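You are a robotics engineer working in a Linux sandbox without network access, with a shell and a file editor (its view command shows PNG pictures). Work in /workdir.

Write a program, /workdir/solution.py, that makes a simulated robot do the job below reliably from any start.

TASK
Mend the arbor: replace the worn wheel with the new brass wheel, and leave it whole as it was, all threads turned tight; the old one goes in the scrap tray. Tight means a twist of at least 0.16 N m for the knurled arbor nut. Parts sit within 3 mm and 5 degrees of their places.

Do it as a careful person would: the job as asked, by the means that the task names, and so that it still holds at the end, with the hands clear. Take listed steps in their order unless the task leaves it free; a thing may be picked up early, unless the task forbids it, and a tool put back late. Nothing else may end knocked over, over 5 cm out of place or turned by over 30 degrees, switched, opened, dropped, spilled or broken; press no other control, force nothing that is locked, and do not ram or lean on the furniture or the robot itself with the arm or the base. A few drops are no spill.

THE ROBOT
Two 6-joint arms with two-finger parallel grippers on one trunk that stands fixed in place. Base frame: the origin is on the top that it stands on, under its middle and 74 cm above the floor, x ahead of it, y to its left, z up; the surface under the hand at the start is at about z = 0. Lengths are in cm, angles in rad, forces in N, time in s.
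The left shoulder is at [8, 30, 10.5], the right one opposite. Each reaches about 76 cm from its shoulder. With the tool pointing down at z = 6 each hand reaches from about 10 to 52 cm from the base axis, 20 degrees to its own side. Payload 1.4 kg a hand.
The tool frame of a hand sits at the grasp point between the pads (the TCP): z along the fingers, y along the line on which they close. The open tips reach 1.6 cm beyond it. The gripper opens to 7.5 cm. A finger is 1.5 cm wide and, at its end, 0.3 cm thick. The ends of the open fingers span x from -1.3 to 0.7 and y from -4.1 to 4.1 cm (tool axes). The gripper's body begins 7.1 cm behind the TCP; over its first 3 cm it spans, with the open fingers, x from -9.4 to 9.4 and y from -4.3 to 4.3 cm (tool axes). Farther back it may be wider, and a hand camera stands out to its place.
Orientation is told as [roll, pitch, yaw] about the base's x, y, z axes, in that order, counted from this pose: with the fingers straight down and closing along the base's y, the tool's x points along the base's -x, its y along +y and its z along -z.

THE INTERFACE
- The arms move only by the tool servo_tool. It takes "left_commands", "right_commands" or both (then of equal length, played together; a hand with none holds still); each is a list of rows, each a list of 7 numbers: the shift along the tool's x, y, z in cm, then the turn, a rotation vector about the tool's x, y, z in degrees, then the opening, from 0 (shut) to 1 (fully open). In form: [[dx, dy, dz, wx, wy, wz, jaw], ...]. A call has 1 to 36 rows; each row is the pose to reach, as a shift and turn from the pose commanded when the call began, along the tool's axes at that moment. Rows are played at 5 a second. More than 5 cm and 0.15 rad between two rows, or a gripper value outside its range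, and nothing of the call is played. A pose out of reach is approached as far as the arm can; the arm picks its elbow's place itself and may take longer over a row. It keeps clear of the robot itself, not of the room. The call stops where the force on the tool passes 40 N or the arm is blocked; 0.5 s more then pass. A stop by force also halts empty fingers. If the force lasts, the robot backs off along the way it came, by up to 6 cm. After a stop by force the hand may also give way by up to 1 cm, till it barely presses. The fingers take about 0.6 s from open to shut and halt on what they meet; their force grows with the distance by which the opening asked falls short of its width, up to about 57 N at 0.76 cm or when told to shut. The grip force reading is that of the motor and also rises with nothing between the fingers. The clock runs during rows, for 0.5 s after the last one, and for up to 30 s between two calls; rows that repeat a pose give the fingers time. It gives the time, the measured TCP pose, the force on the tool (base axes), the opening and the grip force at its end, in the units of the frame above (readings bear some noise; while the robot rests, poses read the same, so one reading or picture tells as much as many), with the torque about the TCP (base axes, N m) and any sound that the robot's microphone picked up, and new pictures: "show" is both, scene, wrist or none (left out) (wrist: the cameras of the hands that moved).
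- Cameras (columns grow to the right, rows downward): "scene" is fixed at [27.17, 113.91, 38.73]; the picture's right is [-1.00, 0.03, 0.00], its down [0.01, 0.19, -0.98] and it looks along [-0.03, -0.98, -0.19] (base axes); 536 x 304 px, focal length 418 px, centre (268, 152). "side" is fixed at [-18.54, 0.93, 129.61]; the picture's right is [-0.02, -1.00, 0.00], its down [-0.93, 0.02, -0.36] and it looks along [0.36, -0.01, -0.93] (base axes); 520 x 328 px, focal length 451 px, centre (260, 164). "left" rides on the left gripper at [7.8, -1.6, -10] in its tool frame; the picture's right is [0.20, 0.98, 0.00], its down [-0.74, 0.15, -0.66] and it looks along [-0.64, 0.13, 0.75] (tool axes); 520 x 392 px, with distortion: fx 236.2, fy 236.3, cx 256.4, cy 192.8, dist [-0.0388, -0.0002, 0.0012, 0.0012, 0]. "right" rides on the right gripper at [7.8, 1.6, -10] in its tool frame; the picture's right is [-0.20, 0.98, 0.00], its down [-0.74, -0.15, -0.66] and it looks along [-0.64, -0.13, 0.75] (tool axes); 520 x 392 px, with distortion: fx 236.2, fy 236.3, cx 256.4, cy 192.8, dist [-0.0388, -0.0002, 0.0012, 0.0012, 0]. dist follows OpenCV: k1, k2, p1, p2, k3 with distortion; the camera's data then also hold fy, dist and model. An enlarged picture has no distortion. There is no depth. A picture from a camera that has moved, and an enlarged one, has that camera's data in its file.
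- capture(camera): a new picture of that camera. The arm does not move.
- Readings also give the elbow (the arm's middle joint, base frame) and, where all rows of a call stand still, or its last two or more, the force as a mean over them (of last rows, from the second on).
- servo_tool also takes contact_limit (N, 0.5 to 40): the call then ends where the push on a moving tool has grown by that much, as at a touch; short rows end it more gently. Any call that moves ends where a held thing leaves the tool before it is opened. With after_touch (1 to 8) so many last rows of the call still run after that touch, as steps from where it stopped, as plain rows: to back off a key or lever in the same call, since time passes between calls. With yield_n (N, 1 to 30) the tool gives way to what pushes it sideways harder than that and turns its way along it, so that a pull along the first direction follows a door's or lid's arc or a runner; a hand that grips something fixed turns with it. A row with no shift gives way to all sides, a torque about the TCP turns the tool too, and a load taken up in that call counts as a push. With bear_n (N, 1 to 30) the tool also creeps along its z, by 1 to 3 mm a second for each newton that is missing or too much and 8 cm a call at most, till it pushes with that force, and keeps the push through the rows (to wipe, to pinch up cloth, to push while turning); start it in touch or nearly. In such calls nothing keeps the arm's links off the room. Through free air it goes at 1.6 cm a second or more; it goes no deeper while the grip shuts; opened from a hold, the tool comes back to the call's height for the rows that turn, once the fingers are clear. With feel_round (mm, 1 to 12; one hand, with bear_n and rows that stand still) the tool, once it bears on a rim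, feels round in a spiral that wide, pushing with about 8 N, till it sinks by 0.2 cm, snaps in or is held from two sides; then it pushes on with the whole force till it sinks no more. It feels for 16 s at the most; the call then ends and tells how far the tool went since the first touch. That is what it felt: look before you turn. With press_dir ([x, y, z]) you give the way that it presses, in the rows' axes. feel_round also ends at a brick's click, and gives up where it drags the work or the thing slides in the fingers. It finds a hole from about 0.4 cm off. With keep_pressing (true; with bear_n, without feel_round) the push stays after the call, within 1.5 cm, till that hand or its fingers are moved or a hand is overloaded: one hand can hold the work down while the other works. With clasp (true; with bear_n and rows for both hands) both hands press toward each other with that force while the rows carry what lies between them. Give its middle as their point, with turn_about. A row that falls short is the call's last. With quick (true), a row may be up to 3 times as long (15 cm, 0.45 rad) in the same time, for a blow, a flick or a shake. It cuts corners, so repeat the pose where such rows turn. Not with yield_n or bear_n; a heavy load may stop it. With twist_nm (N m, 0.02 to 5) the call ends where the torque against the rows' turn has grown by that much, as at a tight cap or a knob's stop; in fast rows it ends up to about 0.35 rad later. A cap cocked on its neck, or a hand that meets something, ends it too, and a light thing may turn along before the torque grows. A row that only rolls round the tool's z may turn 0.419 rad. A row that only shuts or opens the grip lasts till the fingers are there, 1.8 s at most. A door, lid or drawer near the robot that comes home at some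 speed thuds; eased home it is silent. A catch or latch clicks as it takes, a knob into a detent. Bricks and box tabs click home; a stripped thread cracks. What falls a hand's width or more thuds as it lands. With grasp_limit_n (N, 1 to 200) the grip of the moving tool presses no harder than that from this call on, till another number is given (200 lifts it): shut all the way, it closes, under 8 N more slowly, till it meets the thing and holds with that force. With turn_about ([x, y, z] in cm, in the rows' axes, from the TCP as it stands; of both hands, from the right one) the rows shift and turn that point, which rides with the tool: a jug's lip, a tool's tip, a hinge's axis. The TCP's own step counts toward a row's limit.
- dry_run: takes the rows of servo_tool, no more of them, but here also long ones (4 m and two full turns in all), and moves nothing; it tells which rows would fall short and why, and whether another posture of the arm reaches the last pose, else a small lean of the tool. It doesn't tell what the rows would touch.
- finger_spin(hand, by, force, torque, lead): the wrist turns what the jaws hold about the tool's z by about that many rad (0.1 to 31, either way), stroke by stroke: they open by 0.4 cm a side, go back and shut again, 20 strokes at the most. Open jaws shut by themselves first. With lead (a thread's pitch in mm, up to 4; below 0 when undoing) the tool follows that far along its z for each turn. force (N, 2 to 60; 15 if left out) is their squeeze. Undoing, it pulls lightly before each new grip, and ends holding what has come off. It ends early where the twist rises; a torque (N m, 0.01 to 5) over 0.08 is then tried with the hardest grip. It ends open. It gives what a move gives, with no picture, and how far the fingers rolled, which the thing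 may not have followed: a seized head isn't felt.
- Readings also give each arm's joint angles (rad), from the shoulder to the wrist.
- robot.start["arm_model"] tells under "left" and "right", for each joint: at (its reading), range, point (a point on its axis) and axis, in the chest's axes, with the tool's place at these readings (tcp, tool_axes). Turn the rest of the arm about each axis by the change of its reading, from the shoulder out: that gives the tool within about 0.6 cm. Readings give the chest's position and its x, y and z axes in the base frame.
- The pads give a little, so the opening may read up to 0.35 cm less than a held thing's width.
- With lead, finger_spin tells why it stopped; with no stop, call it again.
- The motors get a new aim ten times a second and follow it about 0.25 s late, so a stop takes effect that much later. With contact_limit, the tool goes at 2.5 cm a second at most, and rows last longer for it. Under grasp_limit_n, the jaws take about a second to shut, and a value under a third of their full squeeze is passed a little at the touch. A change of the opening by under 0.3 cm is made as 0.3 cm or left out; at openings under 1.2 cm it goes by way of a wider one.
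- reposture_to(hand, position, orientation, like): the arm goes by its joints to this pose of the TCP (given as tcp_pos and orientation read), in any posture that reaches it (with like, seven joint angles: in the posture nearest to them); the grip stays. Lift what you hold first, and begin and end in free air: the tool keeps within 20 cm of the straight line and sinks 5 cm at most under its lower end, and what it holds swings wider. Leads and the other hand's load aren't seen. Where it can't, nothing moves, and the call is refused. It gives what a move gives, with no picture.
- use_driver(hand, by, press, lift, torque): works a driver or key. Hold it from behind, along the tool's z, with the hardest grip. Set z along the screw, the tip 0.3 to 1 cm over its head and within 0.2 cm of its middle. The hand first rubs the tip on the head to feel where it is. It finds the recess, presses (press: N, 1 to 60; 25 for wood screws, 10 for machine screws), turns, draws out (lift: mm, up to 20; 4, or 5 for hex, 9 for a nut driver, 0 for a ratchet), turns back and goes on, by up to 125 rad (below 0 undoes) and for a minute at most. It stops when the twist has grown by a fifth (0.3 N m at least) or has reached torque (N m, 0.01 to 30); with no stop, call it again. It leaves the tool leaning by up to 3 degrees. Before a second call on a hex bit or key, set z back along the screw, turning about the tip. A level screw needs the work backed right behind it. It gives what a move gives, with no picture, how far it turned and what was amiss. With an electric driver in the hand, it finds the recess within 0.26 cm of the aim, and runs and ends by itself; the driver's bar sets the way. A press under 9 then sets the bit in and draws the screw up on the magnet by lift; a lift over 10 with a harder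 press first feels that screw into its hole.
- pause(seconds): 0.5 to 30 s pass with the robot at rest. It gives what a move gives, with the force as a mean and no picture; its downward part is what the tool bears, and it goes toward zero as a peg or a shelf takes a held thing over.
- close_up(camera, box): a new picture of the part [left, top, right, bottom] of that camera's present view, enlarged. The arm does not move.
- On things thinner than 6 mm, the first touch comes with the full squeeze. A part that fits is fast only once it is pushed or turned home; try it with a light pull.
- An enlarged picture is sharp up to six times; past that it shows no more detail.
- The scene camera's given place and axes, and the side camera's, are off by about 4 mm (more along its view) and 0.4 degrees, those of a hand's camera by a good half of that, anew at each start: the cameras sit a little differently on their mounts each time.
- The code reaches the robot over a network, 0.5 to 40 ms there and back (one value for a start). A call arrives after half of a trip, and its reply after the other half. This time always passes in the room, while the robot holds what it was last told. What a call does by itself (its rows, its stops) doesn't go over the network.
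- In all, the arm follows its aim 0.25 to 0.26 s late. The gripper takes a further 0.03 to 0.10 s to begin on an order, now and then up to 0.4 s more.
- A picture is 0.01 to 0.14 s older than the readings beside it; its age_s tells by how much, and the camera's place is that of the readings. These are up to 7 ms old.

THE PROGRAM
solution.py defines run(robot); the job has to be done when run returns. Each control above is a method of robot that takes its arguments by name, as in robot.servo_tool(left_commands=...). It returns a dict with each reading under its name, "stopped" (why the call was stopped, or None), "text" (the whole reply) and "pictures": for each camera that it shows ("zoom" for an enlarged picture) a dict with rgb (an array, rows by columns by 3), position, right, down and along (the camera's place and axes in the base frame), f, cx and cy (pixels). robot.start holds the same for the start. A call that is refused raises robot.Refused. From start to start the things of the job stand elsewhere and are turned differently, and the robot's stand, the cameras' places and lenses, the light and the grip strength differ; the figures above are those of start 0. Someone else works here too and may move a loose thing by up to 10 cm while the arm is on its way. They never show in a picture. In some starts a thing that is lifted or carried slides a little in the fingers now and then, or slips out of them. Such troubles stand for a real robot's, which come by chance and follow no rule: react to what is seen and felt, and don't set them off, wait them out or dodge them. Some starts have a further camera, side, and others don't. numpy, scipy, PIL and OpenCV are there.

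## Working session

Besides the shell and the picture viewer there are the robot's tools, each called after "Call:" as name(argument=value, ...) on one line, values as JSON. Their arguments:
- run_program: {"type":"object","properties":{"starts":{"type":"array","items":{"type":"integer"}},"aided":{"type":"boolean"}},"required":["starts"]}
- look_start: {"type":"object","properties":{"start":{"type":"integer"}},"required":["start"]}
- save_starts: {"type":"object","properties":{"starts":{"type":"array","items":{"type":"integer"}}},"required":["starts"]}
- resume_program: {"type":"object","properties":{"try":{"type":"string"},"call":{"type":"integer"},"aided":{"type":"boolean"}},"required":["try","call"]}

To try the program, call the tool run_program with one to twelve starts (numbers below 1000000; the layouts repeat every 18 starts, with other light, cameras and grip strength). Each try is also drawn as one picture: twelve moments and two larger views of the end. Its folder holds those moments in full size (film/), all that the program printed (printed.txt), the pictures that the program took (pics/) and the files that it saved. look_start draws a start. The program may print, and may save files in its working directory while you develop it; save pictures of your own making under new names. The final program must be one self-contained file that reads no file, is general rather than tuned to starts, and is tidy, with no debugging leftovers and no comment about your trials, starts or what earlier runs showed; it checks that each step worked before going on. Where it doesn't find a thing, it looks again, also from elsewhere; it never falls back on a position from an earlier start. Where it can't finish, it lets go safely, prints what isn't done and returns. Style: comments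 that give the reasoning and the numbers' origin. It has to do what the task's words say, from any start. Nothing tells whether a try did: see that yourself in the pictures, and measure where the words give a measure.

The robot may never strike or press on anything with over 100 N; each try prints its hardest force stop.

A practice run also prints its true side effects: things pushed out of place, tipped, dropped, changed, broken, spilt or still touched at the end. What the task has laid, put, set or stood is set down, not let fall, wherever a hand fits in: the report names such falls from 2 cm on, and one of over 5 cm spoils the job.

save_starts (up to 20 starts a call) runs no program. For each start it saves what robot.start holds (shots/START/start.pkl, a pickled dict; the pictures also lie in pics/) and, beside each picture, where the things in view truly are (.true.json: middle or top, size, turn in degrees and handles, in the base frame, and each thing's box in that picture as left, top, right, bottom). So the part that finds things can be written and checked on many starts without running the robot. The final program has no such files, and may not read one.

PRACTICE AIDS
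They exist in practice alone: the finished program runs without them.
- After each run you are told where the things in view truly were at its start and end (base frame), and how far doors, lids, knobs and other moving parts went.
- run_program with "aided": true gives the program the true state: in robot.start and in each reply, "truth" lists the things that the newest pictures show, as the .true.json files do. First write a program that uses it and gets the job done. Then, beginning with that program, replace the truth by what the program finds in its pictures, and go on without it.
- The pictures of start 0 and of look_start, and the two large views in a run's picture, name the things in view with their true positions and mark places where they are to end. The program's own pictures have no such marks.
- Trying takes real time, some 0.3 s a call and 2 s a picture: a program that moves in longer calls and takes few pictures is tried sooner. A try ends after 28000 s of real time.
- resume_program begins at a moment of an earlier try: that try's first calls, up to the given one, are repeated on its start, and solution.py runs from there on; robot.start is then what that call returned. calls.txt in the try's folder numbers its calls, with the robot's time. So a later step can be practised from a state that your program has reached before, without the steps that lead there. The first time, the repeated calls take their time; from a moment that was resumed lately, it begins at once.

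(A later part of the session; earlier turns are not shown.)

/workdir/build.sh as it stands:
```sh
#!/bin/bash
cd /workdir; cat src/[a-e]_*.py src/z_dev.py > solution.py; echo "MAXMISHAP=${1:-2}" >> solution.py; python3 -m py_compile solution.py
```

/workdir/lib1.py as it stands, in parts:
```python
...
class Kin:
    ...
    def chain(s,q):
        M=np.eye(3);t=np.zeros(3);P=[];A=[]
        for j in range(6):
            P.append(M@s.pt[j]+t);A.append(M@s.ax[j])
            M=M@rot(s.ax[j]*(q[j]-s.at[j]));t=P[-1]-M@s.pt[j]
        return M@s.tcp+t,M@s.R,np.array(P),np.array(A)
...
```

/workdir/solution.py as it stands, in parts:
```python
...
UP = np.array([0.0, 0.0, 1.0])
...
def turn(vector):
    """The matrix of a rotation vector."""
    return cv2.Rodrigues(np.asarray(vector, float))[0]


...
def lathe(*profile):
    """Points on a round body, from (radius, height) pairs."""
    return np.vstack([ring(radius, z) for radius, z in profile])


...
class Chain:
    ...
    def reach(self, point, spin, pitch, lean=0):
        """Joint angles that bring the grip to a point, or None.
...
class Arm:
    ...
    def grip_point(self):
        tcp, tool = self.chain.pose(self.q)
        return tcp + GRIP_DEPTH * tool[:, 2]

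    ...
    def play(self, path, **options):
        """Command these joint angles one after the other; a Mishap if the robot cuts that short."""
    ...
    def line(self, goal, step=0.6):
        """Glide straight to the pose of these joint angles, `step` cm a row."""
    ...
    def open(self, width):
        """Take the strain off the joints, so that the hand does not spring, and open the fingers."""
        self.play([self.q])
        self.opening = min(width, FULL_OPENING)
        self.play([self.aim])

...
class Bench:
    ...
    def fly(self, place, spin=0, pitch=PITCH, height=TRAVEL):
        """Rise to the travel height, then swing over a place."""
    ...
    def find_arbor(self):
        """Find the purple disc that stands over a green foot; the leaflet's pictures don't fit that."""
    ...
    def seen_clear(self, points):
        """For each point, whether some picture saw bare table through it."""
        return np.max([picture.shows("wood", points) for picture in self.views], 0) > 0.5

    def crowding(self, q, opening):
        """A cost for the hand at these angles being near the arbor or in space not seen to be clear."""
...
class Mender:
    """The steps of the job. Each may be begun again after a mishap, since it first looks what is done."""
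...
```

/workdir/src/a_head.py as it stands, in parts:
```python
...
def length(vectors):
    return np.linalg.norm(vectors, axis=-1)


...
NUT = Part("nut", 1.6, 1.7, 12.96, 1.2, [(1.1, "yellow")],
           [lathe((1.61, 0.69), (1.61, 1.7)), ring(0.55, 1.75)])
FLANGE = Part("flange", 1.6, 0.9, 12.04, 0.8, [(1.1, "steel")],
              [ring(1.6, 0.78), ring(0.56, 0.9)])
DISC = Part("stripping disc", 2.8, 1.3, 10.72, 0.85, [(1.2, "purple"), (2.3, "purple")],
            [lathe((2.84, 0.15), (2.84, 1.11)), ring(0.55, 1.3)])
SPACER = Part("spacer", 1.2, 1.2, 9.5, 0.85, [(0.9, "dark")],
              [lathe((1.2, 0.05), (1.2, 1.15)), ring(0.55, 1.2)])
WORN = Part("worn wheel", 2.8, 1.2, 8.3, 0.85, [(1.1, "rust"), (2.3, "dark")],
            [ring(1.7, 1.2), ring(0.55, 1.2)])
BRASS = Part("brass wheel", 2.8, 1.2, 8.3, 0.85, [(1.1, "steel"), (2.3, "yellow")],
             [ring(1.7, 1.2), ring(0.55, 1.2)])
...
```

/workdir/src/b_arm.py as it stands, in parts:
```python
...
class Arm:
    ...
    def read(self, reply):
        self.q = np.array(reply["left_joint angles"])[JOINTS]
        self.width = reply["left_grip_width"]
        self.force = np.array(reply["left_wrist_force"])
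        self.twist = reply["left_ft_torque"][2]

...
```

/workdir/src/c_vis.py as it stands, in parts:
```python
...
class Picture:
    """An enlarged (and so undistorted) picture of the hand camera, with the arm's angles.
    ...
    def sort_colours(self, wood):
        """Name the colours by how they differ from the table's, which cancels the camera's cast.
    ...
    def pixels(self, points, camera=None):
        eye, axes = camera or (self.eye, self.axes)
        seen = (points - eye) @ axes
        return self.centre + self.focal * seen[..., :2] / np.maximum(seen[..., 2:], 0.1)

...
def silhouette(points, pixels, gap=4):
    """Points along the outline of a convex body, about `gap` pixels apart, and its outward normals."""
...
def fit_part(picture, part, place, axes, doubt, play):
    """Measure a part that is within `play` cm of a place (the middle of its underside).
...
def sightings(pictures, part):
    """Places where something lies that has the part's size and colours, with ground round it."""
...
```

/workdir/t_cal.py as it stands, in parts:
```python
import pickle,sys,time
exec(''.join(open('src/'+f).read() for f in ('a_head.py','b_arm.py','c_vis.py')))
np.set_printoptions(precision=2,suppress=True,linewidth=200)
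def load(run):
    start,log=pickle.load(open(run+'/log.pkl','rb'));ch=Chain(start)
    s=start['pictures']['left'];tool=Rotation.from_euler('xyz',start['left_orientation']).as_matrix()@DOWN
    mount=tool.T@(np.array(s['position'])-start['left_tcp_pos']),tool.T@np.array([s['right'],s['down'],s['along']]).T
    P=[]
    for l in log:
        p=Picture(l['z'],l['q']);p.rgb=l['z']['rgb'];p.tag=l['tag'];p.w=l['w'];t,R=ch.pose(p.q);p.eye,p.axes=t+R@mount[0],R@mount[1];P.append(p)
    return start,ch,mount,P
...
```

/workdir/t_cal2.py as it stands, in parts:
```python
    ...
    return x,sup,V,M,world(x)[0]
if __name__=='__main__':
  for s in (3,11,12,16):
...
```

Call:
run_program(starts=[0], aided=true)

```text
start 0: the program crashed; ended at 991 s after 548 calls; force stops 0; side effects: none; picture: runs/014_start0/film.png
truly, at the start (base frame, cm): steel wire wheel middle [26.5, 5.0, 6.5], turned -90.0 degrees; arbor spacer middle [26.5, 5.0, 7.7], turned -90.0 degrees; brass wheel middle [26.8, 19.8, 0.6], turned 10.0 degrees; stripping disc middle [26.5, 5.0, 11.4], turned -90.0 degrees; arbor flange middle [26.5, 5.0, 12.5], turned -90.0 degrees; knurled arbor nut middle [26.5, 5.0, 13.8], turned -90.0 degrees; worn wheel middle [26.5, 5.0, 8.9], turned -90.0 degrees; scrap top [31.8, -14.0, 0.4], turned -107.0 degrees; pedal body middle [35.5, 30.5, 3.9], turned -90.0 degrees; pedal dust cap middle [27.5, 28.2, 1.1], turned -90.0 degrees; knurled axle nut middle [27.5, 34.5, 0.6], turned -90.0 degrees; scrap tray middle [31.8, -14.0, 1.4], turned -107.0 degrees; small green bearing middle [21.0, 34.5, 1.7], turned -90.0 degrees; large red bearing middle [21.0, 40.0, 1.7], turned -90.0 degrees; pedal reflector middle [21.0, 45.6, 3.7], turned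 -90.0 degrees; pedal leaflet middle [57.4, 51.0, 13.3], turned -90.0 degrees
truly, at the end (base frame, cm): steel wire wheel middle [26.5, 5.0, 6.5], turned -90.0 degrees; arbor spacer middle [26.5, 5.0, 7.7], turned -90.0 degrees; brass wheel middle [26.5, 5.0, 8.9], turned -74.0 degrees; stripping disc middle [26.5, 5.0, 11.4], turned -88.0 degrees; arbor flange middle [19.6, -3.3, 0.5], turned 120.0 degrees; knurled arbor nut middle [14.4, 2.9, 0.9], turned -2.0 degrees; worn wheel middle [31.7, -13.7, 1.0], turned -117.0 degrees; scrap top [31.8, -14.0, 0.4], turned -107.0 degrees; scrap tray middle [31.8, -14.0, 1.4], turned -107.0 degrees; arbor leaflet middle [53.7, 1.6, 13.3], turned -94.0 degrees; pedal dust cap middle [27.5, 28.2, 1.1], turned -90.0 degrees; pedal body middle [35.5, 30.5, 3.9], turned -90.0 degrees; small green bearing middle [21.0, 34.5, 1.7], turned -90.0 degrees; knurled axle nut middle [27.5, 34.5, 0.6], turned -90.0 degrees
534/970s    plate [ 1.  1. -0. -1. -1.  0.] [0.61] [ 0.   -0.06 -0.03]
534/970s   shaft stripping disc [0.85 0.85 0.71 0.6  0.53 0.48] [(10.71, 0.67), (10.71, 0.67), (11.54, 0.51)] T[26.5   5.   10.75] y-88 t0
534/970s == mount flange
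535/970s   attitude [18.5 -5.   0.8] 0 10 0.4
540/977s   close flange [18.5 -5.   0. ] [18.25 -4.25  0.  ] [18.12 -4.01  0.34] [0. 0. 1.] 0.77 T[18.7  -4.1   0.05] y-105 t0
546/985s   gripped [ 0.11 -0.24  0.14] [-2.7  6.   2.8] 3.08
548/991s SOUND heard: thud
Trying again with the flange: stopped in row 10 (left hand): the held thing left the tool; the commanded pose is now the measured one
548/991s 0
Traceback (most recent call last):
  File "solution.py", line 1110, in attempt
    return step(part)
  File "solution.py", line 1077, in mount
    depth = self.thread_on(part)
  File "solution.py", line 1001, in thread_on
    self.bench.fly(self.bench.arbor, 0, self.pitch)
    ~~~~~~~~~~~~~~^^^^^^^^^^^^^^^^^^^^^^^^^^^^^^^^^
  File "solution.py", line 544, in fly
    arm.line(arm.chain.reach_leaning(np.r_[here[:2], TRAVEL], *arm.attitude()), step=1.5)
    ~~~~~~~~^^^^^^^^^^^^^^^^^^^^^^^^^^^^^^^^^^^^^^^^^^^^^^^^^^^^^^^^^^^^^^^^^^^^^^^^^^^^^
  File "solution.py", line 272, in line
    self.glide(path)
    ~~~~~~~~~~^^^^^^
  File "solution.py", line 258, in glide
    self.play(aims + aims[-1:], **options)
    ~~~~~~~~~^^^^^^^^^^^^^^^^^^^^^^^^^^^^^
  File "solution.py", line 1167, in _play2
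    try: _play(s, path, **kw)
         ~~~~~^^^^^^^^^^^^^^^
  File "solution.py", line 238, in play
    raise Mishap(reply["stopped"] or "a pose was out of reach")
<run_path>.Mishap: stopped in row 10 (left hand): the held thing left the tool; the commanded pose is now the measured one

During handling of the above exception, another exception occurred:

Traceback (most recent call last):
  File "solution.py", line 1172, in run
    try: _run(_Rec(robot))
         ~~~~^^^^^^^^^^^^^
  File "solution.py", line 1127, in run
    mender.attempt(step, part)
    ~~~~~~~~~~~~~~^^^^^^^^^^^^
  File "solution.py", line 1113, in attempt
    MISHAP()
    ~~~~~~^^
  File "solution.py", line 1163, in MISHAP
    if _S['mish'] > MAXMISHAP: raise SystemError('dev stop')
                               ^^^^^^^^^^^^^^^^^^^^^^^^^^^^^
SystemError: dev stop
```

```bash
cd /workdir && grep -vE 'undo|plate|bare|slide' runs/014_start0/printed.txt | head -96 | tail -92 | cut -c1-170
```

```text
104/222s   pull -0.05 [-3.2  4.1  0. ]
111/239s   pull 0.2 [-3.2  4.7 -4. ]
117/254s   pull 0.2 [-3.4  4.5  0.7]
125/273s   pull 0.14 [-2.9  4.5 -0.7]
131/289s   pull 0.19 [-3.3  3.6  0.3]
139/307s   pull 0.03 [-2.   4.2  0.3]
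147/326s   pull 0.11 [-4.   3.3  0.2]
Trying again with the nut: the nut did not come off
150/333s 0
158/341s   shaft nut [1.   0.97 1.   1.   1.  ] [(12.51, 0.53), (13.79, 0.95), (13.8, 0.95), (13.8, 0.95), (13.8, 0.95)] T[26.5   5.   13.85] y77 t0
166/358s   pull 0.16 [-2.2  4.  -4. ]
174/376s   pull 0.04 [-2.9  3.3 -3.4]
180/392s   pull 0.19 [-2.2  4.1 -3.9]
188/410s   pull 0.02 [-2.7  4.1  0.1]
196/428s   pull 0.12 [-3.6  3.5 -3.1]
202/445s   pull 0.07 [-3.6  4.   0.3]
210/463s   pull 0.18 [-2.4  3.5  0.6]
217/480s   pull 0.19 [-3.3  3.8  0. ]
225/498s   pull 0.11 [-2.9  4.5 -3.7]
231/514s   pull 0.14 [-3.3  4.2 -4.3]
237/530s   pull 0.08 [-3.8  4.   0.5]
245/549s   pull 0.21 [-3.7  3.9 -3.9]
253/567s   pull 0.19 [-3.2  3.7 -4.1]
261/585s   pull 0.04 [-2.3  3.5  0.5]
269/603s   pull 0.33 [-3.5  4.3 -4.5]
271/606s   lifted nut 3.04 T[26.5   5.1  14.55] y105 t1
272/606s   spot [14.   2.5  0. ] 0 3.1 202
279/620s   set nut [-0.17  0.6   0.25] [ 0.8 -0.7 11.5] T[14.4   2.9   0.05] y-2 t0
282/625s == park flange
287/631s   shaft flange [0.98 0.97 0.75 0.58 0.47 0.41] [(12.05, 0.79), (12.07, 0.8)] T[26.5   5.   12.05] y-90 t0
297/645s   lifted flange 3.08 T[26.6   4.9  14.55] y-85 t1
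298/645s   spot [18.5 -5.   0. ] 0 3.6 162
305/657s   set flange [-0.21  0.46  0.43] [ 1.  -2.5 12.4] T[18.7  -4.1   0.05] y-105 t0
308/662s == park stripping disc
313/668s   shaft stripping disc [0.85 0.85 0.73 0.59 0.53 0.48] [(10.71, 0.59), (10.71, 0.59), (11.62, 0.49)] T[26.5   5.   10.75] y-86 t0
322/682s   lifted stripping disc 5.44 T[26.6   4.9  14.95] y-86 t0
323/682s   spot [33.5 16.   0. ] 0 4.9 74
330/695s   set stripping disc [-0.38  0.13 -0.02] [ 2.2 -2.   9.6] T[33.7  16.1   0.25] y-62 t1
333/700s == park spacer
338/705s   shaft spacer [0.81 0.8  0.78 0.78 0.76 0.62] [(9.51, 0.69), (9.51, 0.69), (9.54, 0.72), (10.59, 0.51), (10.6, 0.54)] T[26.5  5.   9.5] y-86 t0
350/725s   lifted spacer 2.24 T[26.5  4.9 14.4] y-92 t1
351/725s   spot [14. 10.  0.] -40 4.2 126
358/738s   set spacer [-0.2   0.59  0.16] [-1.4  2.2 11.3] T[14.4 10.7  0. ] y-150 t2
361/742s == scrap worn wheel
361/742s   tray [ 30.86 -14.5    1.27] [array([0.6]), array([0.4])] 153.5
366/749s   shaft worn wheel [0.82 0.75 0.54 0.49 0.33 0.26] [(8.16, 0.68), (8.17, 0.6)] T[26.5  5.   8.3] y-93 t0
379/771s   lifted worn wheel 5.52 T[26.5  5.  14.9] y-93 t1
384/777s   tray [ 31.38 -14.27   1.3 ] [array([0.49]), array([0.31])] 139.0625
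387/783s   set worn wheel [-0.49  0.48  0.71] [ 1.8 -3.7  4.3] T[ 31.7 -13.7   0.9] y-117 t1
391/787s   in tray [array([ 31.25, -14.5 ,   0.  ])] [ 31.38 -14.27   0.  ]
391/787s == mount brass wheel
392/787s   attitude [26.   20.    0.85] 60 10 0.8
398/799s   close brass wheel [26. 20.  0.] [26.   19.75  0.  ] [25.87 19.67  0.16] [0. 0. 1.] 0.76 T[26.8 19.8  0. ] y10 t0
403/806s   gripped [-0.06 -0.02 -0.07] [ 3.4 -0.1  0.2] 5.52
408/815s    held brass wheel in hand [-0.12 -0.04  0.05] at [-0.07  0.21 14.66] [ 0.32 -0.32] 0.84 T[ 0.2  0.  14.4] y-74 t2
412/819s    held brass wheel in hand [-0.12 -0.03  0.03] at [-0.14  0.13 14.58] [ 1.03 -0.13] 0.83 T[ 0.1 -0.1 14.3] y-73 t2
416/823s    held brass wheel in hand [-0.12 -0.03  0.03] at [ 0.03 -0.05 14.75] [ 0.98 -0.19] 0.86 T[ 0.3 -0.3 14.4] y-73 t2
417/826s   push [0. 0. 0.] -0.34 [ 1.7 -2.1  9.3] T[ 0.3 -0.2 14.4] y-73 t0
419/827s    held brass wheel in hand [-0.1  -0.04  0.04] at [ 0.04 -0.02 14.72] [-0.29 -0.09] 0.86 T[ 0.3 -0.2 14.5] y-73 t1
420/830s   push [0. 0. 0.] -0.33 [ 2.9 -2.6  9.5] T[ 0.2 -0.2 14.4] y-73 t1
422/832s    held brass wheel in hand [-0.11 -0.05  0.06] at [-0.02  0.03 14.65] [-1.43 -0.04] 0.83 T[ 0.2 -0.2 14.4] y-73 t0
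426/835s    held brass wheel in hand [-0.12 -0.04  0.05] at [ 0.09  0.05 14.65] [-1.01 -0.38] 0.85 T[ 0.3 -0.2 14.4] y-75 t0
429/838s    held brass wheel in hand [-0.12 -0.04  0.06] at [ 0.22 -0.   14.74] [-0.94 -0.33] 0.83 T[ 0.5 -0.3 14.4] y-76 t1
430/841s   push [0.2 0.  0. ] -0.34 [ 2.2 -2.4  9.8] T[ 0.4 -0.2 14.4] y-76 t2
432/842s    held brass wheel in hand [-0.12 -0.04  0.07] at [ 0.18  0.04 14.71] [-2.13 -0.27] 0.84 T[ 0.4 -0.2 14.4] y-76 t1
434/844s    held brass wheel in hand [-0.12 -0.04  0.06] at [ 0.11  0.15 14.71] [-1.87 -0.25] 0.83 T[ 0.4 -0.1 14.4] y-76 t1
435/847s   push [0.1  0.17 0.  ] -0.29 [ 1.6 -2.4  9.4] T[ 0.4 -0.1 14.4] y-76 t3
437/848s    held brass wheel in hand [-0.1  -0.04  0.07] at [ 0.14  0.17 14.7 ] [-3.43 -0.23] 0.83 T[ 0.4 -0.1 14.4] y-76 t3
441/852s    held brass wheel in hand [-0.1  -0.05  0.06] at [-0.05  0.11 14.69] [-3.46  0.07] 0.83 T[ 0.2 -0.1 14.4] y-74 t3
445/856s    held brass wheel in hand [-0.11 -0.05  0.06] at [-0.26  0.3  14.67] [-2.86  0.07] 0.85 T[ 0.   0.1 14.4] y-74 t2
449/860s    held brass wheel in hand [-0.11 -0.05  0.06] at [-0.2   0.27 14.43] [-2.34  0.06] 0.85 T[ 0.   0.  14.2] y-74 t1
453/863s    held brass wheel in hand [-0.12 -0.04  0.07] at [-0.14  0.2  14.61] [-2.03 -0.08] 0.85 T[ 0.1  0.  14.3] y-74 t1
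454/866s   push [-0.1   0.17  0.  ] 1.26 [ 1.5 -3.3  0.9] T[ 0.   0.  12.8] y-74 t0
465/879s   shaft brass wheel [0.83 0.83 0.7  0.53 0.37 0.29] [(8.12, 0.74), (8.13, 0.74), (8.3, 0.53)] T[26.5  5.   8.3] y-74 t0
465/879s == mount spacer
466/879s   attitude [14.   10.    0.85] -60 10 0.9
471/887s   close spacer [14. 10.  0.] [14. 11.  0.] [13.85 10.84  0.2 ] [0. 0. 1.] 0.68 T[14.4 10.7  0. ] y-150 t0
477/896s   gripped [-0.06 -0.1  -0.03] [-0.6 -2.4  2.8] 2.28
482/905s    held spacer in hand [ 0.01  0.02 -0.01] at [ 0.05 -0.04 14.6 ] [-0.61  0.18] 0.68 T[ 0.1 -0.1 14.4] y-74 t1
485/908s    held spacer in hand [ 0.01  0.02 -0.01] at [ 0.02 -0.01 14.79] [-0.49  0.17] 0.68 T[ 0.1  0.  14.6] y-73 t1
486/911s   push [0. 0. 0.] 1.15 [ 3.1 -4.   1.8] T[ 0.  0. 13.] y-73 t1
496/922s   shaft spacer [0.81 0.79 0.69 0.63 0.5  0.42] [(9.49, 0.84), (9.49, 0.84), (9.49, 0.84)] T[26.5  5.   9.5] y-70 t0
496/922s == mount stripping disc
497/922s   attitude [33.5  16.    0.85] 0 10 1.5
502/929s   close stripping disc [33.5 16.   0. ] [32.75 16.25  0.  ] [33.15 16.14 -0.11] [-0.  0.  1.] 0.74 T[33.7  16.1   0.05] y-62 t0
508/937s   gripped [-0.16  0.06  0.1 ] [ 0.  -1.4  8.6] 5.48
513/945s    held stripping disc in hand [ 0.27  0.04 -0.12] at [ 0.06 -0.3  14.55] [-0.24  0.46] 0.76 T[ 0.   -0.3  14.55] y-86 t1
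517/949s    held stripping disc in hand [ 0.28  0.03 -0.12] at [ 0.03 -0.03 14.84] [-0.41 -0.  ] 0.73 T[ 0.    0.   14.85] y-88 t1
518/952s   push [0. 0. 0.] -0.07 [ 1.6 -3.   8.2] T[-0.2   0.2  14.35] y-88 t1
520/954s    held stripping disc in hand [ 0.29  0.03 -0.1 ] at [-0.05  0.1  14.61] [-1.37  0.07] 0.76 T[-0.1   0.1  14.55] y-88 t1
524/958s    held stripping disc in hand [ 0.29  0.04 -0.11] at [-0.01  0.01 14.61] [-1.17  0.03] 0.77 T[-0.1   0.   14.65] y-88 t0
525/961s   push [0. 0. 0.] 1.19 [ 2.2 -4.1  1.8] T[-0.1   0.   13.05] y-88 t1
```

```bash
cd /workdir && awk '$1>=98 && $1<=112' runs/014_start0/trace.txt | tr -s ' '; tail -12 runs/014_start0/trace.txt | tr -s ' '
```

```text
98 205.3 open<undo_nut<lift_off g[25.9 5.23 14.97] cmd-g[ 0.06 0.09 -0. ] lag[-2 0 0 0 2 -7] F[-0.2 0.5 -0.4] T-0.04 w4.80 [84. 10.]
99 210.9 glide<swing<undo_nut g[25.97 5.14 15.04] cmd-g[-0.23 -0.27 -0.05] lag[ 5 11 -12 13 -12 -22] F[-1.6 2.5 -2.9] T0.06 w4.80 [-84. 10.]
100 212.0 settle<undo_nut<lift_off g[25.92 5.34 14.69] cmd-g[-0.26 0.18 -0.4 ] lag[-1 9 6 10 -9 -8] F[ 0.7 -0.3 1.3] T0.05 w4.80 [-86. 10.]
101 213.1 settle<undo_nut<lift_off g[25.81 5.31 14.69] cmd-g[ 0.18 -0.21 0.38] lag[ 4 7 -23 8 9 10] F[-1. 1.6 -1.8] T-0.07 w4.80 [-85. 10.]
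102 214.8 close<grip<undo_nut g[25.86 5.24 14.69] cmd-g[ 0.13 -0.14 0.38] lag[ 4 7 -23 12 9 7] F[-1.8 0.3 0.2] T0.00 w3.08 [-85. 10.]
103 220.4 glide<swing<undo_nut g[25.93 5.26 14.78] cmd-g[0.38 0.06 0.27] lag[ -4 10 -24 19 13 27] F[-2.5 3.1 -0.9] T-0.07 w3.08 [84. 10.]
104 222.0 glide<line<shift g[25.81 5.24 14.73] cmd-g[ 0.23 -0.12 0.33] lag[ -2 14 -31 20 2 3] F[-3.2 4.1 0. ] T-0.03 w3.08 [85. 10.]
105 222.7 open<undo_nut<lift_off g[25.78 5.22 14.73] cmd-g[ 0.02 0.02 -0. ] lag[-1 0 0 0 0 0] F[-0.6 0.6 0.9] T-0.06 w3.08 [85. 10.]
106 223.6 open<undo_nut<lift_off g[25.84 5.21 14.73] cmd-g[-0.03 0.03 0. ] lag[0 0 0 2 0 2] F[0.4 0. 1.7] T0.01 w4.76 [85. 10.]
107 229.2 glide<swing<undo_nut g[25.83 5.15 14.77] cmd-g[-0.1 -0.28 0.3 ] lag[ 3 6 -20 16 -10 -24] F[-1.5 3.3 -3. ] T0.03 w4.76 [-84. 10.]
108 230.4 settle<undo_nut<lift_off g[25.99 5.29 15. ] cmd-g[-0.02 -0.06 0.89] lag[ -2 -17 -16 9 -8 -13] F[-1.3 0.1 -2.8] T-0.01 w4.76 [-86. 10.]
109 231.9 close<grip<undo_nut g[25.93 5.3 15. ] cmd-g[ 0.03 -0.08 0.89] lag[ -2 -17 -16 7 -6 -11] F[-0.2 1. 0.4] T0.04 w3.12 [-86. 10.]
110 237.5 glide<swing<undo_nut g[25.89 5.27 15. ] cmd-g[0.42 0.06 0.12] lag[ -7 7 -14 8 9 24] F[-2.7 2.5 0. ] T-0.07 w3.12 [84. 10.]
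111 239.0 glide<line<shift g[25.8 5.26 15.2 ] cmd-g[ 0.2 -0.14 0.08] lag[ -2 15 -22 13 0 3] F[-3.2 4.7 -4. ] T0.03 w3.12 [85. 10.]
112 239.7 open<undo_nut<lift_off g[25.7 5.18 15.26] cmd-g[ 0.1 0.08 -0.06] lag[-4 2 0 0 0 -2] F[ 0.4 1.3 -0.4] T-0.06 w3.12 [85. 10.]
536 972.5 fly<look_close<pick_up g[18.36 -5.41 17.48] cmd-g[-0.08 0.21 -0.21] lag[-1 4 4 8 -1 6] F[-1.3 5.7 -4. ] T-0.04 w7.48 [ 0. 10.]
537 973.2 open<look_close<pick_up g[18.37 -5.43 17.6 ] cmd-g[-0.01 0.01 -0.12] lag[ 0 -2 8 -5 0 2] F[-1.6 5.6 -4.3] T0.00 w7.48 [-0. 10.]
538 974.3 open<look_close<pick_up g[18.41 -5.4 17.67] cmd-g[-0.04 -0.01 -0.19] lag[ 1 0 8 -5 0 2] F[-1.1 2.2 -0.3] T0.01 w5.04 [-0. 10.]
539 977.1 glide<line<look_close g[18.43 -4.95 4.65] cmd-g[ 0.21 0.32 -0.9 ] lag[ -7 12 19 -16 3 -4] F[-0.2 0.4 1.3] T0.01 w5.04 [ 0. 10.]
541 979.0 glide<line<pick_up g[18.12 -3.91 2.65] cmd-g[0.06 0.07 0.68] lag[ 0 -34 20 -14 3 -7] F[ 1.5 -5. 0.7] T0.05 w5.04 [-0. 9.]
542 980.9 glide<line<pick_up g[17.92 -3.75 1.26] cmd-g[-0.13 0.1 -1.13] lag[ -2 13 30 -39 -8 9] F[ 1. -2.8 7.4] T-0.06 w5.04 [0. 9.]
543 982.0 settle<pick_up<mount g[18.01 -3.7 1.29] cmd-g[ 0.41 -0.28 -0.3 ] lag[ -4 -9 25 -47 10 7] F[ 0.7 -3.2 5.4] T-0.04 w5.08 [ 0. 10.]
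544 983.2 settle<pick_up<mount g[18.03 -3.74 1.25] cmd-g[ 0.86 -1.54 -0.27] lag[ -3 21 -18 -55 11 6] F[-2.9 6.2 3.7] T-0.05 w5.08 [ 0. 10.]
545 984.3 settle<pick_up<mount g[18.04 -3.73 1.23] cmd-g[ 0.93 -1.79 -0.35] lag[ -3 24 -19 -65 12 5] F[-1.4 5.5 3.2] T-0.03 w5.08 [ 0. 10.]
546 985.8 close<grip<pick_up g[18.23 -4.25 1.28] cmd-g[ 0.75 -1.29 -0.39] lag[ -3 24 -17 -46 12 5] F[-2.7 6. 2.8] T-0.01 w3.08 [ 0. 11.]
547 987.6 glide<line<pick_up g[17.99 -3.96 2.6 ] cmd-g[ 0.12 -0.39 1.57] lag[ 3 -27 -26 23 6 0] F[-0.5 0. -3.5] T0.01 w3.08 [ 0. 10.]
548 991.1 glide<line<fly g[18.08 -3.96 14.31] cmd-g[0. 0. 0.] lag[0 0 0 0 0 0] F[-0.1 0.5 0.2] T0.00 w0.00 [-0. 9.]
```

```bash
cd /workdir && cat > src/x2.py <<'EOF'
def _run(robot):
    m=Mender(robot);a=m.arm;b=m.bench;b.find_arbor();N=b.arbor
    def touch(P,w,pitch=10,z0=1.7):
        b.fly(P,0,pitch);a.open(w);a.line(a.chain.reach(P+(z0+1)*UP,0,pitch),1.5);o=[]
        for z in np.arange(z0,-.5,-.3):
            a.line(a.chain.reach(P+z*UP,0,pitch));o.append('%.2f/%.0f'%(a.grip_point()[2]-P[2],a.force[2]))
        print('touch',P,w,pitch,*o)
    touch(N+14.7*UP,1.6);touch(N+12.03*UP,4.2)
    for r,be in ((23,-25),(23,-50),(34,-20),(36,-75),(26,-75)):
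        P=b.foot+r*turn(np.radians(be)*UP)[:,0]
        if b.seen_clear(P+lathe((1,0),(2.5,0))).all() and b.crowding(a.chain.reach(P+UP,0,10),4)<6: touch(P,2)
    b.fly(N,0,10);q=a.q.copy();S=np.array([1,1,-1,1,1,1]);log=[]
    for d in list(range(0,60,2))+list(range(60,-30,-2))+list(range(-30,40,2)):
        a.play([q+S*d*1e-3*[.5,1,1,1,.7,.7]]*2);log.append((a.aim,a.q))
    rs=np.random.RandomState(0);l2=[]
    for i in range(40):
        q0=a.q;g=a.chain.reach(N+17.5*UP+rs.randn(3)*[.5,.5,.4],0,16);a.line(g,.15 if i%2 else .6);q1=a.q;a.play([a.aim]*3);l2.append((q0,g,a.aim,q1,a.q))
    pickle.dump((np.array(log),np.array(l2)),open('id.pkl','wb'))
EOF
./build.sh; cat src/x2.py >> solution.py
```

```text
(no output)
```

Call:
run_program(starts=[0,6], aided=true)

```text
start 0: the program ran to its end; ended at 361 s after 289 calls; force stops 0; side effects: none; picture: runs/015_start0/film.png
truly, at the start (base frame, cm): steel wire wheel middle [26.5, 5.0, 6.5], turned -90.0 degrees; arbor spacer middle [26.5, 5.0, 7.7], turned -90.0 degrees; brass wheel middle [26.8, 19.8, 0.6], turned 10.0 degrees; stripping disc middle [26.5, 5.0, 11.4], turned -90.0 degrees; arbor flange middle [26.5, 5.0, 12.5], turned -90.0 degrees; knurled arbor nut middle [26.5, 5.0, 13.8], turned -90.0 degrees; worn wheel middle [26.5, 5.0, 8.9], turned -90.0 degrees; scrap top [31.8, -14.0, 0.4], turned -107.0 degrees; pedal body middle [35.5, 30.5, 3.9], turned -90.0 degrees; pedal dust cap middle [27.5, 28.2, 1.1], turned -90.0 degrees; knurled axle nut middle [27.5, 34.5, 0.6], turned -90.0 degrees; scrap tray middle [31.8, -14.0, 1.4], turned -107.0 degrees; small green bearing middle [21.0, 34.5, 1.7], turned -90.0 degrees; large red bearing middle [21.0, 40.0, 1.7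], turned -90.0 degrees; pedal reflector middle [21.0, 45.6, 3.7], turned -90.0 degrees; pedal leaflet middle [57.4, 51.0, 13.3], turned -90.0 degrees
truly, at the end (base frame, cm): steel wire wheel middle [26.5, 5.0, 6.5], turned -90.0 degrees; arbor spacer middle [26.5, 5.0, 7.7], turned -90.0 degrees; brass wheel middle [26.8, 19.8, 0.6], turned 10.0 degrees; stripping disc middle [26.5, 5.0, 11.4], turned -90.0 degrees; arbor flange middle [26.5, 5.0, 12.5], turned -90.0 degrees; knurled arbor nut middle [26.5, 5.0, 13.8], turned -90.0 degrees; worn wheel middle [26.5, 5.0, 8.9], turned -90.0 degrees; scrap top [31.8, -14.0, 0.4], turned -107.0 degrees; scrap tray middle [31.8, -14.0, 1.4], turned -107.0 degrees; pedal dust cap middle [27.5, 28.2, 1.1], turned -90.0 degrees; arbor leaflet middle [53.7, 1.6, 13.3], turned -94.0 degrees; pedal body middle [35.5, 30.5, 3.9], turned -90.0 degrees; small green bearing middle [21.0, 34.5, 1.7], turned -90.0 degrees; knurled axle nut middle [27.5, 34.5, 0.6], turned -90.0 degrees; large red bearing middle [21.0, 40.0, 1.7], turned -90.0 degrees; pedal reflector middle [21.0, 45.6, 3.7], turned -90.0 degrees
33/32s cal [-0.65  0.19  1.82 -0.81 -1.33 -0.47  0.02] [ 0.04 -0.03 -0.23 -0.05] [25.87  5.28 -0.  ] [0.76 0.67 0.89 0.58 0.61]
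touch [25.87  5.28 14.7 ] 1.6 10 1.45/3 1.23/2 1.09/4 1.06/4 1.00/10 0.99/13 0.95/11 0.94/14
touch [25.87  5.28 12.03] 4.2 10 1.73/2 1.49/1 1.07/2 1.08/5 1.02/6 0.97/10 0.97/14 0.92/14
touch [37.95 18.37  0.  ] 2 10 1.63/2 1.29/2 0.85/5 0.85/1 0.85/7 0.80/10 0.74/11 0.79/14
touch [15.32 -4.77  0.  ] 2 10 1.80/1 1.46/3 1.35/4 1.35/4 1.29/9 1.29/10 1.27/14 1.24/14
touch [12.73  4.89  0.  ] 2 10 1.64/2 1.40/2 1.12/4 1.10/6 1.06/8 1.06/12 1.06/16 1.05/17

start 6: the program ran to its end; ended at 380 s after 302 calls; force stops 0; side effects: none; picture: runs/015_start6/film.png
truly, at the start (base frame, cm): steel wire wheel middle [31.5, 5.0, 6.5], turned -90.0 degrees; arbor spacer middle [31.5, 5.0, 7.7], turned -90.0 degrees; brass wheel middle [21.3, 13.3, 0.6], turned 124.0 degrees; stripping disc middle [31.5, 5.0, 11.4], turned -90.0 degrees; arbor flange middle [31.5, 5.0, 12.5], turned -90.0 degrees; knurled arbor nut middle [31.5, 5.0, 13.8], turned -90.0 degrees; worn wheel middle [31.5, 5.0, 8.9], turned -90.0 degrees; scrap top [33.5, -16.2, 0.4], turned -90.0 degrees; pedal body middle [40.5, 30.5, 3.9], turned -90.0 degrees; pedal dust cap middle [32.5, 28.2, 1.1], turned -90.0 degrees; knurled axle nut middle [32.5, 34.5, 0.6], turned -90.0 degrees; small green bearing middle [26.0, 34.5, 1.7], turned -90.0 degrees; scrap tray middle [33.5, -16.2, 1.4], turned -90.0 degrees; large red bearing middle [26.0, 40.0, 1.7], turned -90.0 degrees; pedal reflector middle [26.0, 45.6, 3.7], turned -90.0 degrees; pedal reflector middle [26.0, 49.2, 3.7], turned -90.0 degrees
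truly, at the end (base frame, cm): steel wire wheel middle [31.5, 5.0, 6.5], turned -90.0 degrees; arbor spacer middle [31.5, 5.0, 7.7], turned -90.0 degrees; brass wheel middle [21.3, 13.3, 0.6], turned 124.0 degrees; stripping disc middle [31.5, 5.0, 11.4], turned -90.0 degrees; arbor flange middle [31.5, 5.0, 12.5], turned -90.0 degrees; knurled arbor nut middle [31.5, 5.0, 13.8], turned -90.0 degrees; worn wheel middle [31.5, 5.0, 8.9], turned -90.0 degrees; scrap top [33.5, -16.2, 0.4], turned -90.0 degrees; scrap tray middle [33.5, -16.2, 1.4], turned -90.0 degrees; arbor leaflet middle [55.1, -8.2, 13.3], turned -101.0 degrees; pedal dust cap middle [32.5, 28.2, 1.1], turned -90.0 degrees; pedal body middle [40.5, 30.5, 3.9], turned -90.0 degrees; small green bearing middle [26.0, 34.5, 1.7], turned -90.0 degrees; knurled axle nut middle [32.5, 34.5, 0.6], turned -90.0 degrees; large red bearing middle [26.0, 40.0, 1.7], turned -90.0 degrees; pedal reflector middle [26.0, 45.6, 3.7], turned -90.0 degrees
33/32s cal [-0.58  1.76  3.82 -0.93  2.21 -0.3  -0.31] [ 0.06 -0.23 -0.28  0.56] [29.61  4.84  0.01] [0.75 0.6  0.79 0.64 0.58]
touch [29.61  4.84 14.7 ] 1.6 10 1.53/4 1.14/2 1.09/4 1.03/5 0.94/4 1.02/6 0.91/10 0.89/10
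touch [29.61  4.84 12.03] 4.2 10 1.43/2 1.08/2 1.06/2 1.08/5 1.00/8 0.92/10 0.89/11 0.92/13
touch [26.85 20.26  0.  ] 2 10 1.60/2 1.44/2 1.05/2 0.86/1 0.70/6 0.66/9 0.61/13 0.61/16
touch [37.95 18.35  0.  ] 2 10 1.51/2 1.25/2 1.09/2 0.78/3 0.74/4 0.74/6 0.74/8 0.74/11
touch [15.32 -4.79  0.  ] 2 10 1.71/0 1.44/1 1.35/4 1.35/7 1.35/9 1.30/11 1.32/13 1.32/15
touch [12.73  4.87  0.  ] 2 10 1.68/2 1.30/2 1.16/-0 1.07/6 1.07/8 1.07/11 1.07/14 1.02/18
```

```bash
cd /workdir && cat > t_id.py <<'EOF'
import pickle,numpy as np,cv2
np.set_printoptions(precision=1,suppress=True,linewidth=200)
im=np.full((900,1560,3),255,np.uint8)
for k,s in enumerate((0,6)):
    L,l2=pickle.load(open(f'runs/015_start{s}/id.pkl','rb'))
    for j in range(6):
        ox,oy=(j%3)*520,(j//3)*220+k*450+140
        sg=-1 if j==2 else 1
        for c,col in ((0,(200,200,200)),(1,(0,0,200))):
            pts=np.c_[ox+np.arange(len(L))*4.6,oy-sg*(L[:,c,j]-L[0,0,j])*2200].astype(np.int32);cv2.polylines(im,[pts],False,col,1)
        cv2.putText(im,f'J{j+1}',(ox+5,oy-100),0,.6,(0,0,0))
    q0,g,aim,q1,q2=np.moveaxis(l2,1,0)*1e3
    d=g-q0
    for par in (0,1):
      for sg in (1,-1):
        m=(d*sg>4)&(np.arange(len(d))%2==par)[:,None]
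        e=np.where(m,aim-q2,np.nan);print(s,'slow' if par else 'fast',sg,np.nanmean(e,0),np.nanstd(e,0))
    print('after',np.abs(q2-q1).mean(0))
cv2.imwrite('view/m.png',im)
EOF
python3 t_id.py 2>&1 | grep -v -i warn
```

```text
  e=np.where(m,aim-q2,np.nan);print(s,'slow' if par else 'fast',sg,np.nanmean(e,0),np.nanstd(e,0))
  var = nanvar(a, axis=axis, dtype=dtype, out=out, ddof=ddof,
0 fast 1 [ 5.5 17.9 15.6 10.5  nan  nan] [3.  2.4 5.2 2.4 nan nan]
0 fast -1 [ -9.1 -17.9 -19.  -18.5 -11.4 -15.5] [1.9 3.6 4.4 3.5 0.  0. ]
0 slow 1 [ 5.  17.7 17.   8.4  nan  nan] [1.5 2.9 5.1 2.1 nan nan]
0 slow -1 [ -8.9 -20.3 -16.3 -19.4   nan -10.5] [2.8 3.9 3.9 3.1 nan 2.1]
after [0.1 0.1 0.5 0.9 0.1 0.1]
6 fast 1 [ 9.  10.  23.8  6.1  nan  nan] [2.2 2.4 3.9 1.4 nan nan]
6 fast -1 [ -7.5 -25.9  -7.4 -17.  -11.2  -5.6] [2.5 3.1 4.4 2.2 0.  0. ]
6 slow 1 [ 9.   6.9 26.2  3.   nan  6.6] [2.4 1.7 5.1 2.8 nan 1. ]
6 slow -1 [ -6.9 -28.6  -4.7 -17.9   nan  -5.6] [2.5 2.8 3.4 3.4 nan 0. ]
after [0.2 0.3 0.6 1.  0.1 0.1]
```

View /workdir/view/m.png

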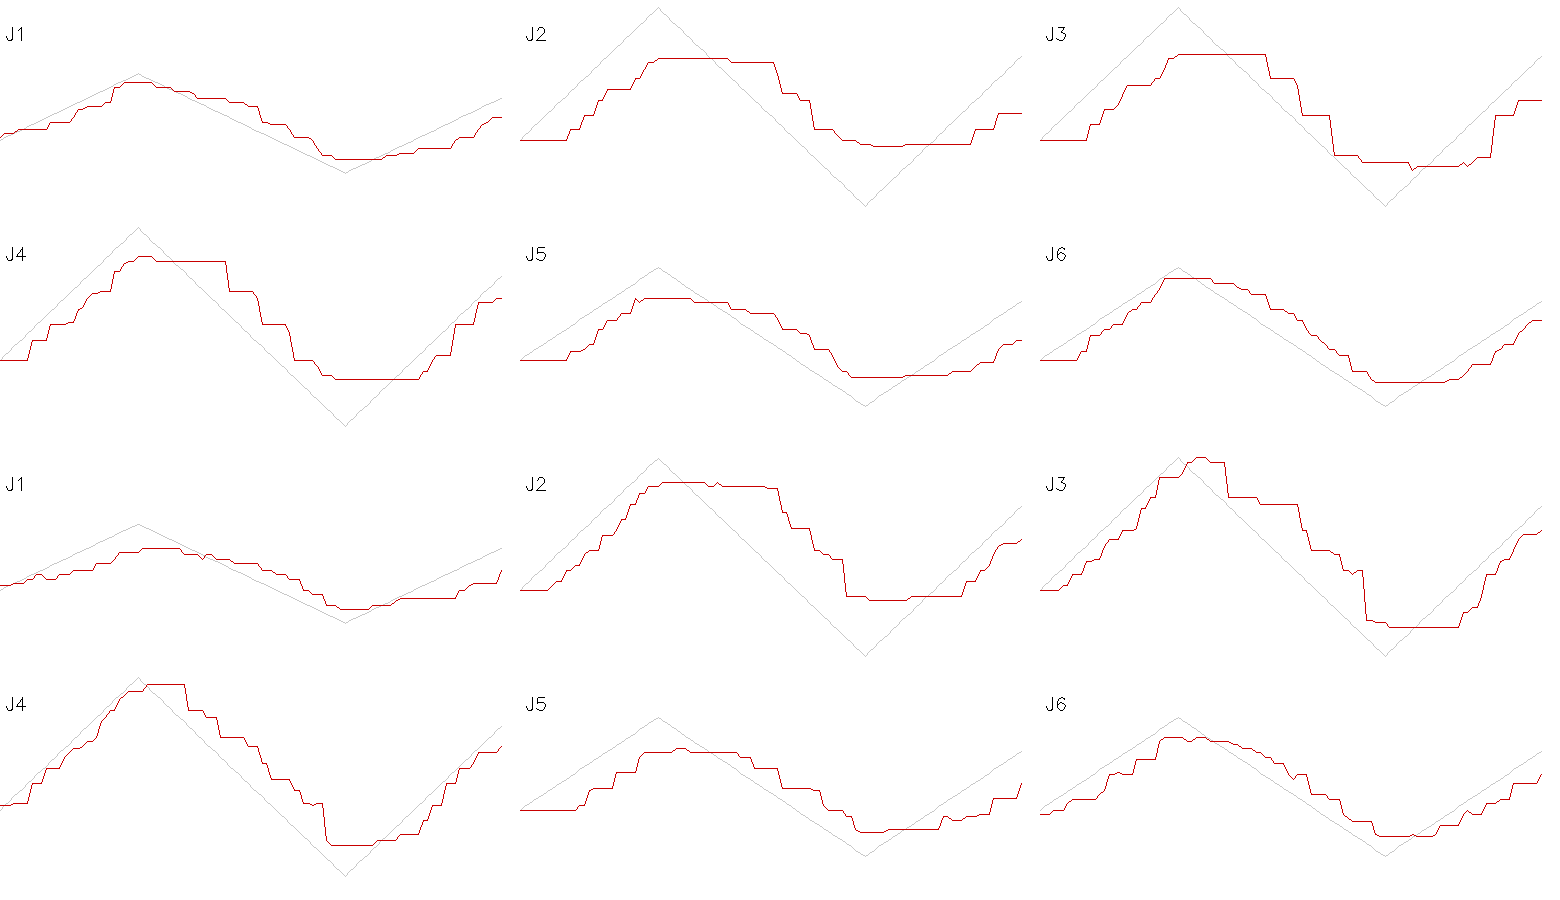

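```bash
cd /workdir && cat > t_sv.py <<'EOF'
import pickle,sys,time,glob,re
exec(''.join(open('src/'+f).read() for f in ('a_head.py','b_arm.py','c_vis.py')))
np.set_printoptions(precision=2,suppress=True,linewidth=200,legacy='1.25')
PARTS={p.name:p for p in (NUT,FLANGE,DISC,SPACER,WORN,BRASS)}
def saves(run):
    for s in pickle.load(open(run+'/saves.pkl','rb')):
        p=Picture(s['shot'],s['q']);p.eye,p.axes=s['eye'],s['axes'];p.sort_colours(s['wood']);p.rgb=s['shot']['rgb'];s['p']=p;s['P']=PARTS[s['part']];s['run']=run;yield s
def fit(s,P=None):
    p=s['p'];P=P or s['P']
    if s['tag']=='shaft': return fit_part(p,P,s['arbor']+P.seat*UP,np.eye(3),[.03,.03,.5,.003,.003],.2)
    if s['tag']=='held': return fit_part(p,P,s['more'][0],s['more'][1],[.25,.25,.15,.02,.05],.9)
    f=sightings([p],P)
    if f: return fit_part(p,P,f[0],np.eye(3),[1,1,.15,.005,.005],.7)
def crop(s,r,size=380,draw=True):
    p,P=s['p'],s['P'];pl,ax,sh=r;R=turn(np.cross(UP,ax));c=p.pixels(pl+P.height*.7*UP);h=(P.radius+.5)*p.focal/length(pl-p.eye)*1.1;k=size/2/h
    M=np.array([[k,0,size/2-k*c[0]],[0,k,size/2-k*c[1]]]);im=cv2.warpAffine(np.ascontiguousarray(p.rgb[...,::-1]),M,(size,size),flags=cv2.INTER_CUBIC);im=(255*(im/255)**.7).astype(np.uint8)
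    for b in P.bodies if draw else ():
        W=pl+b@R.T
        for u in p.pixels(silhouette(W,p.pixels(W),6)[0]): cv2.circle(im,tuple(np.rint(M@[*u,1]).astype(int)),1,(0,255,0),-1)
    cv2.putText(im,'%s %d %.2f'%(s['tag'],s['n'],sh),(3,14),0,.5,(0,255,255));return im
def sheet(o,cols=4):
    while len(o)%cols:o.append(o[0]*0)
    cv2.imwrite('view/m.png',np.vstack([np.hstack(o[i:i+cols]) for i in range(0,len(o),cols)]))
if __name__=='__main__':
    o=[];seen=set()
    for s in saves(sys.argv[1]):
        k=s['tag']+' '+s['part']
        if len(sys.argv)>2:
            if not re.search(sys.argv[2],k+' %d'%s['n']):continue
        elif k in seen:continue
        seen.add(k);r=fit(s)
        if r:o.append(crop(s,r))
    sheet(o)
EOF
python3 t_sv.py runs/014_start0
```

```text
(no output)
```

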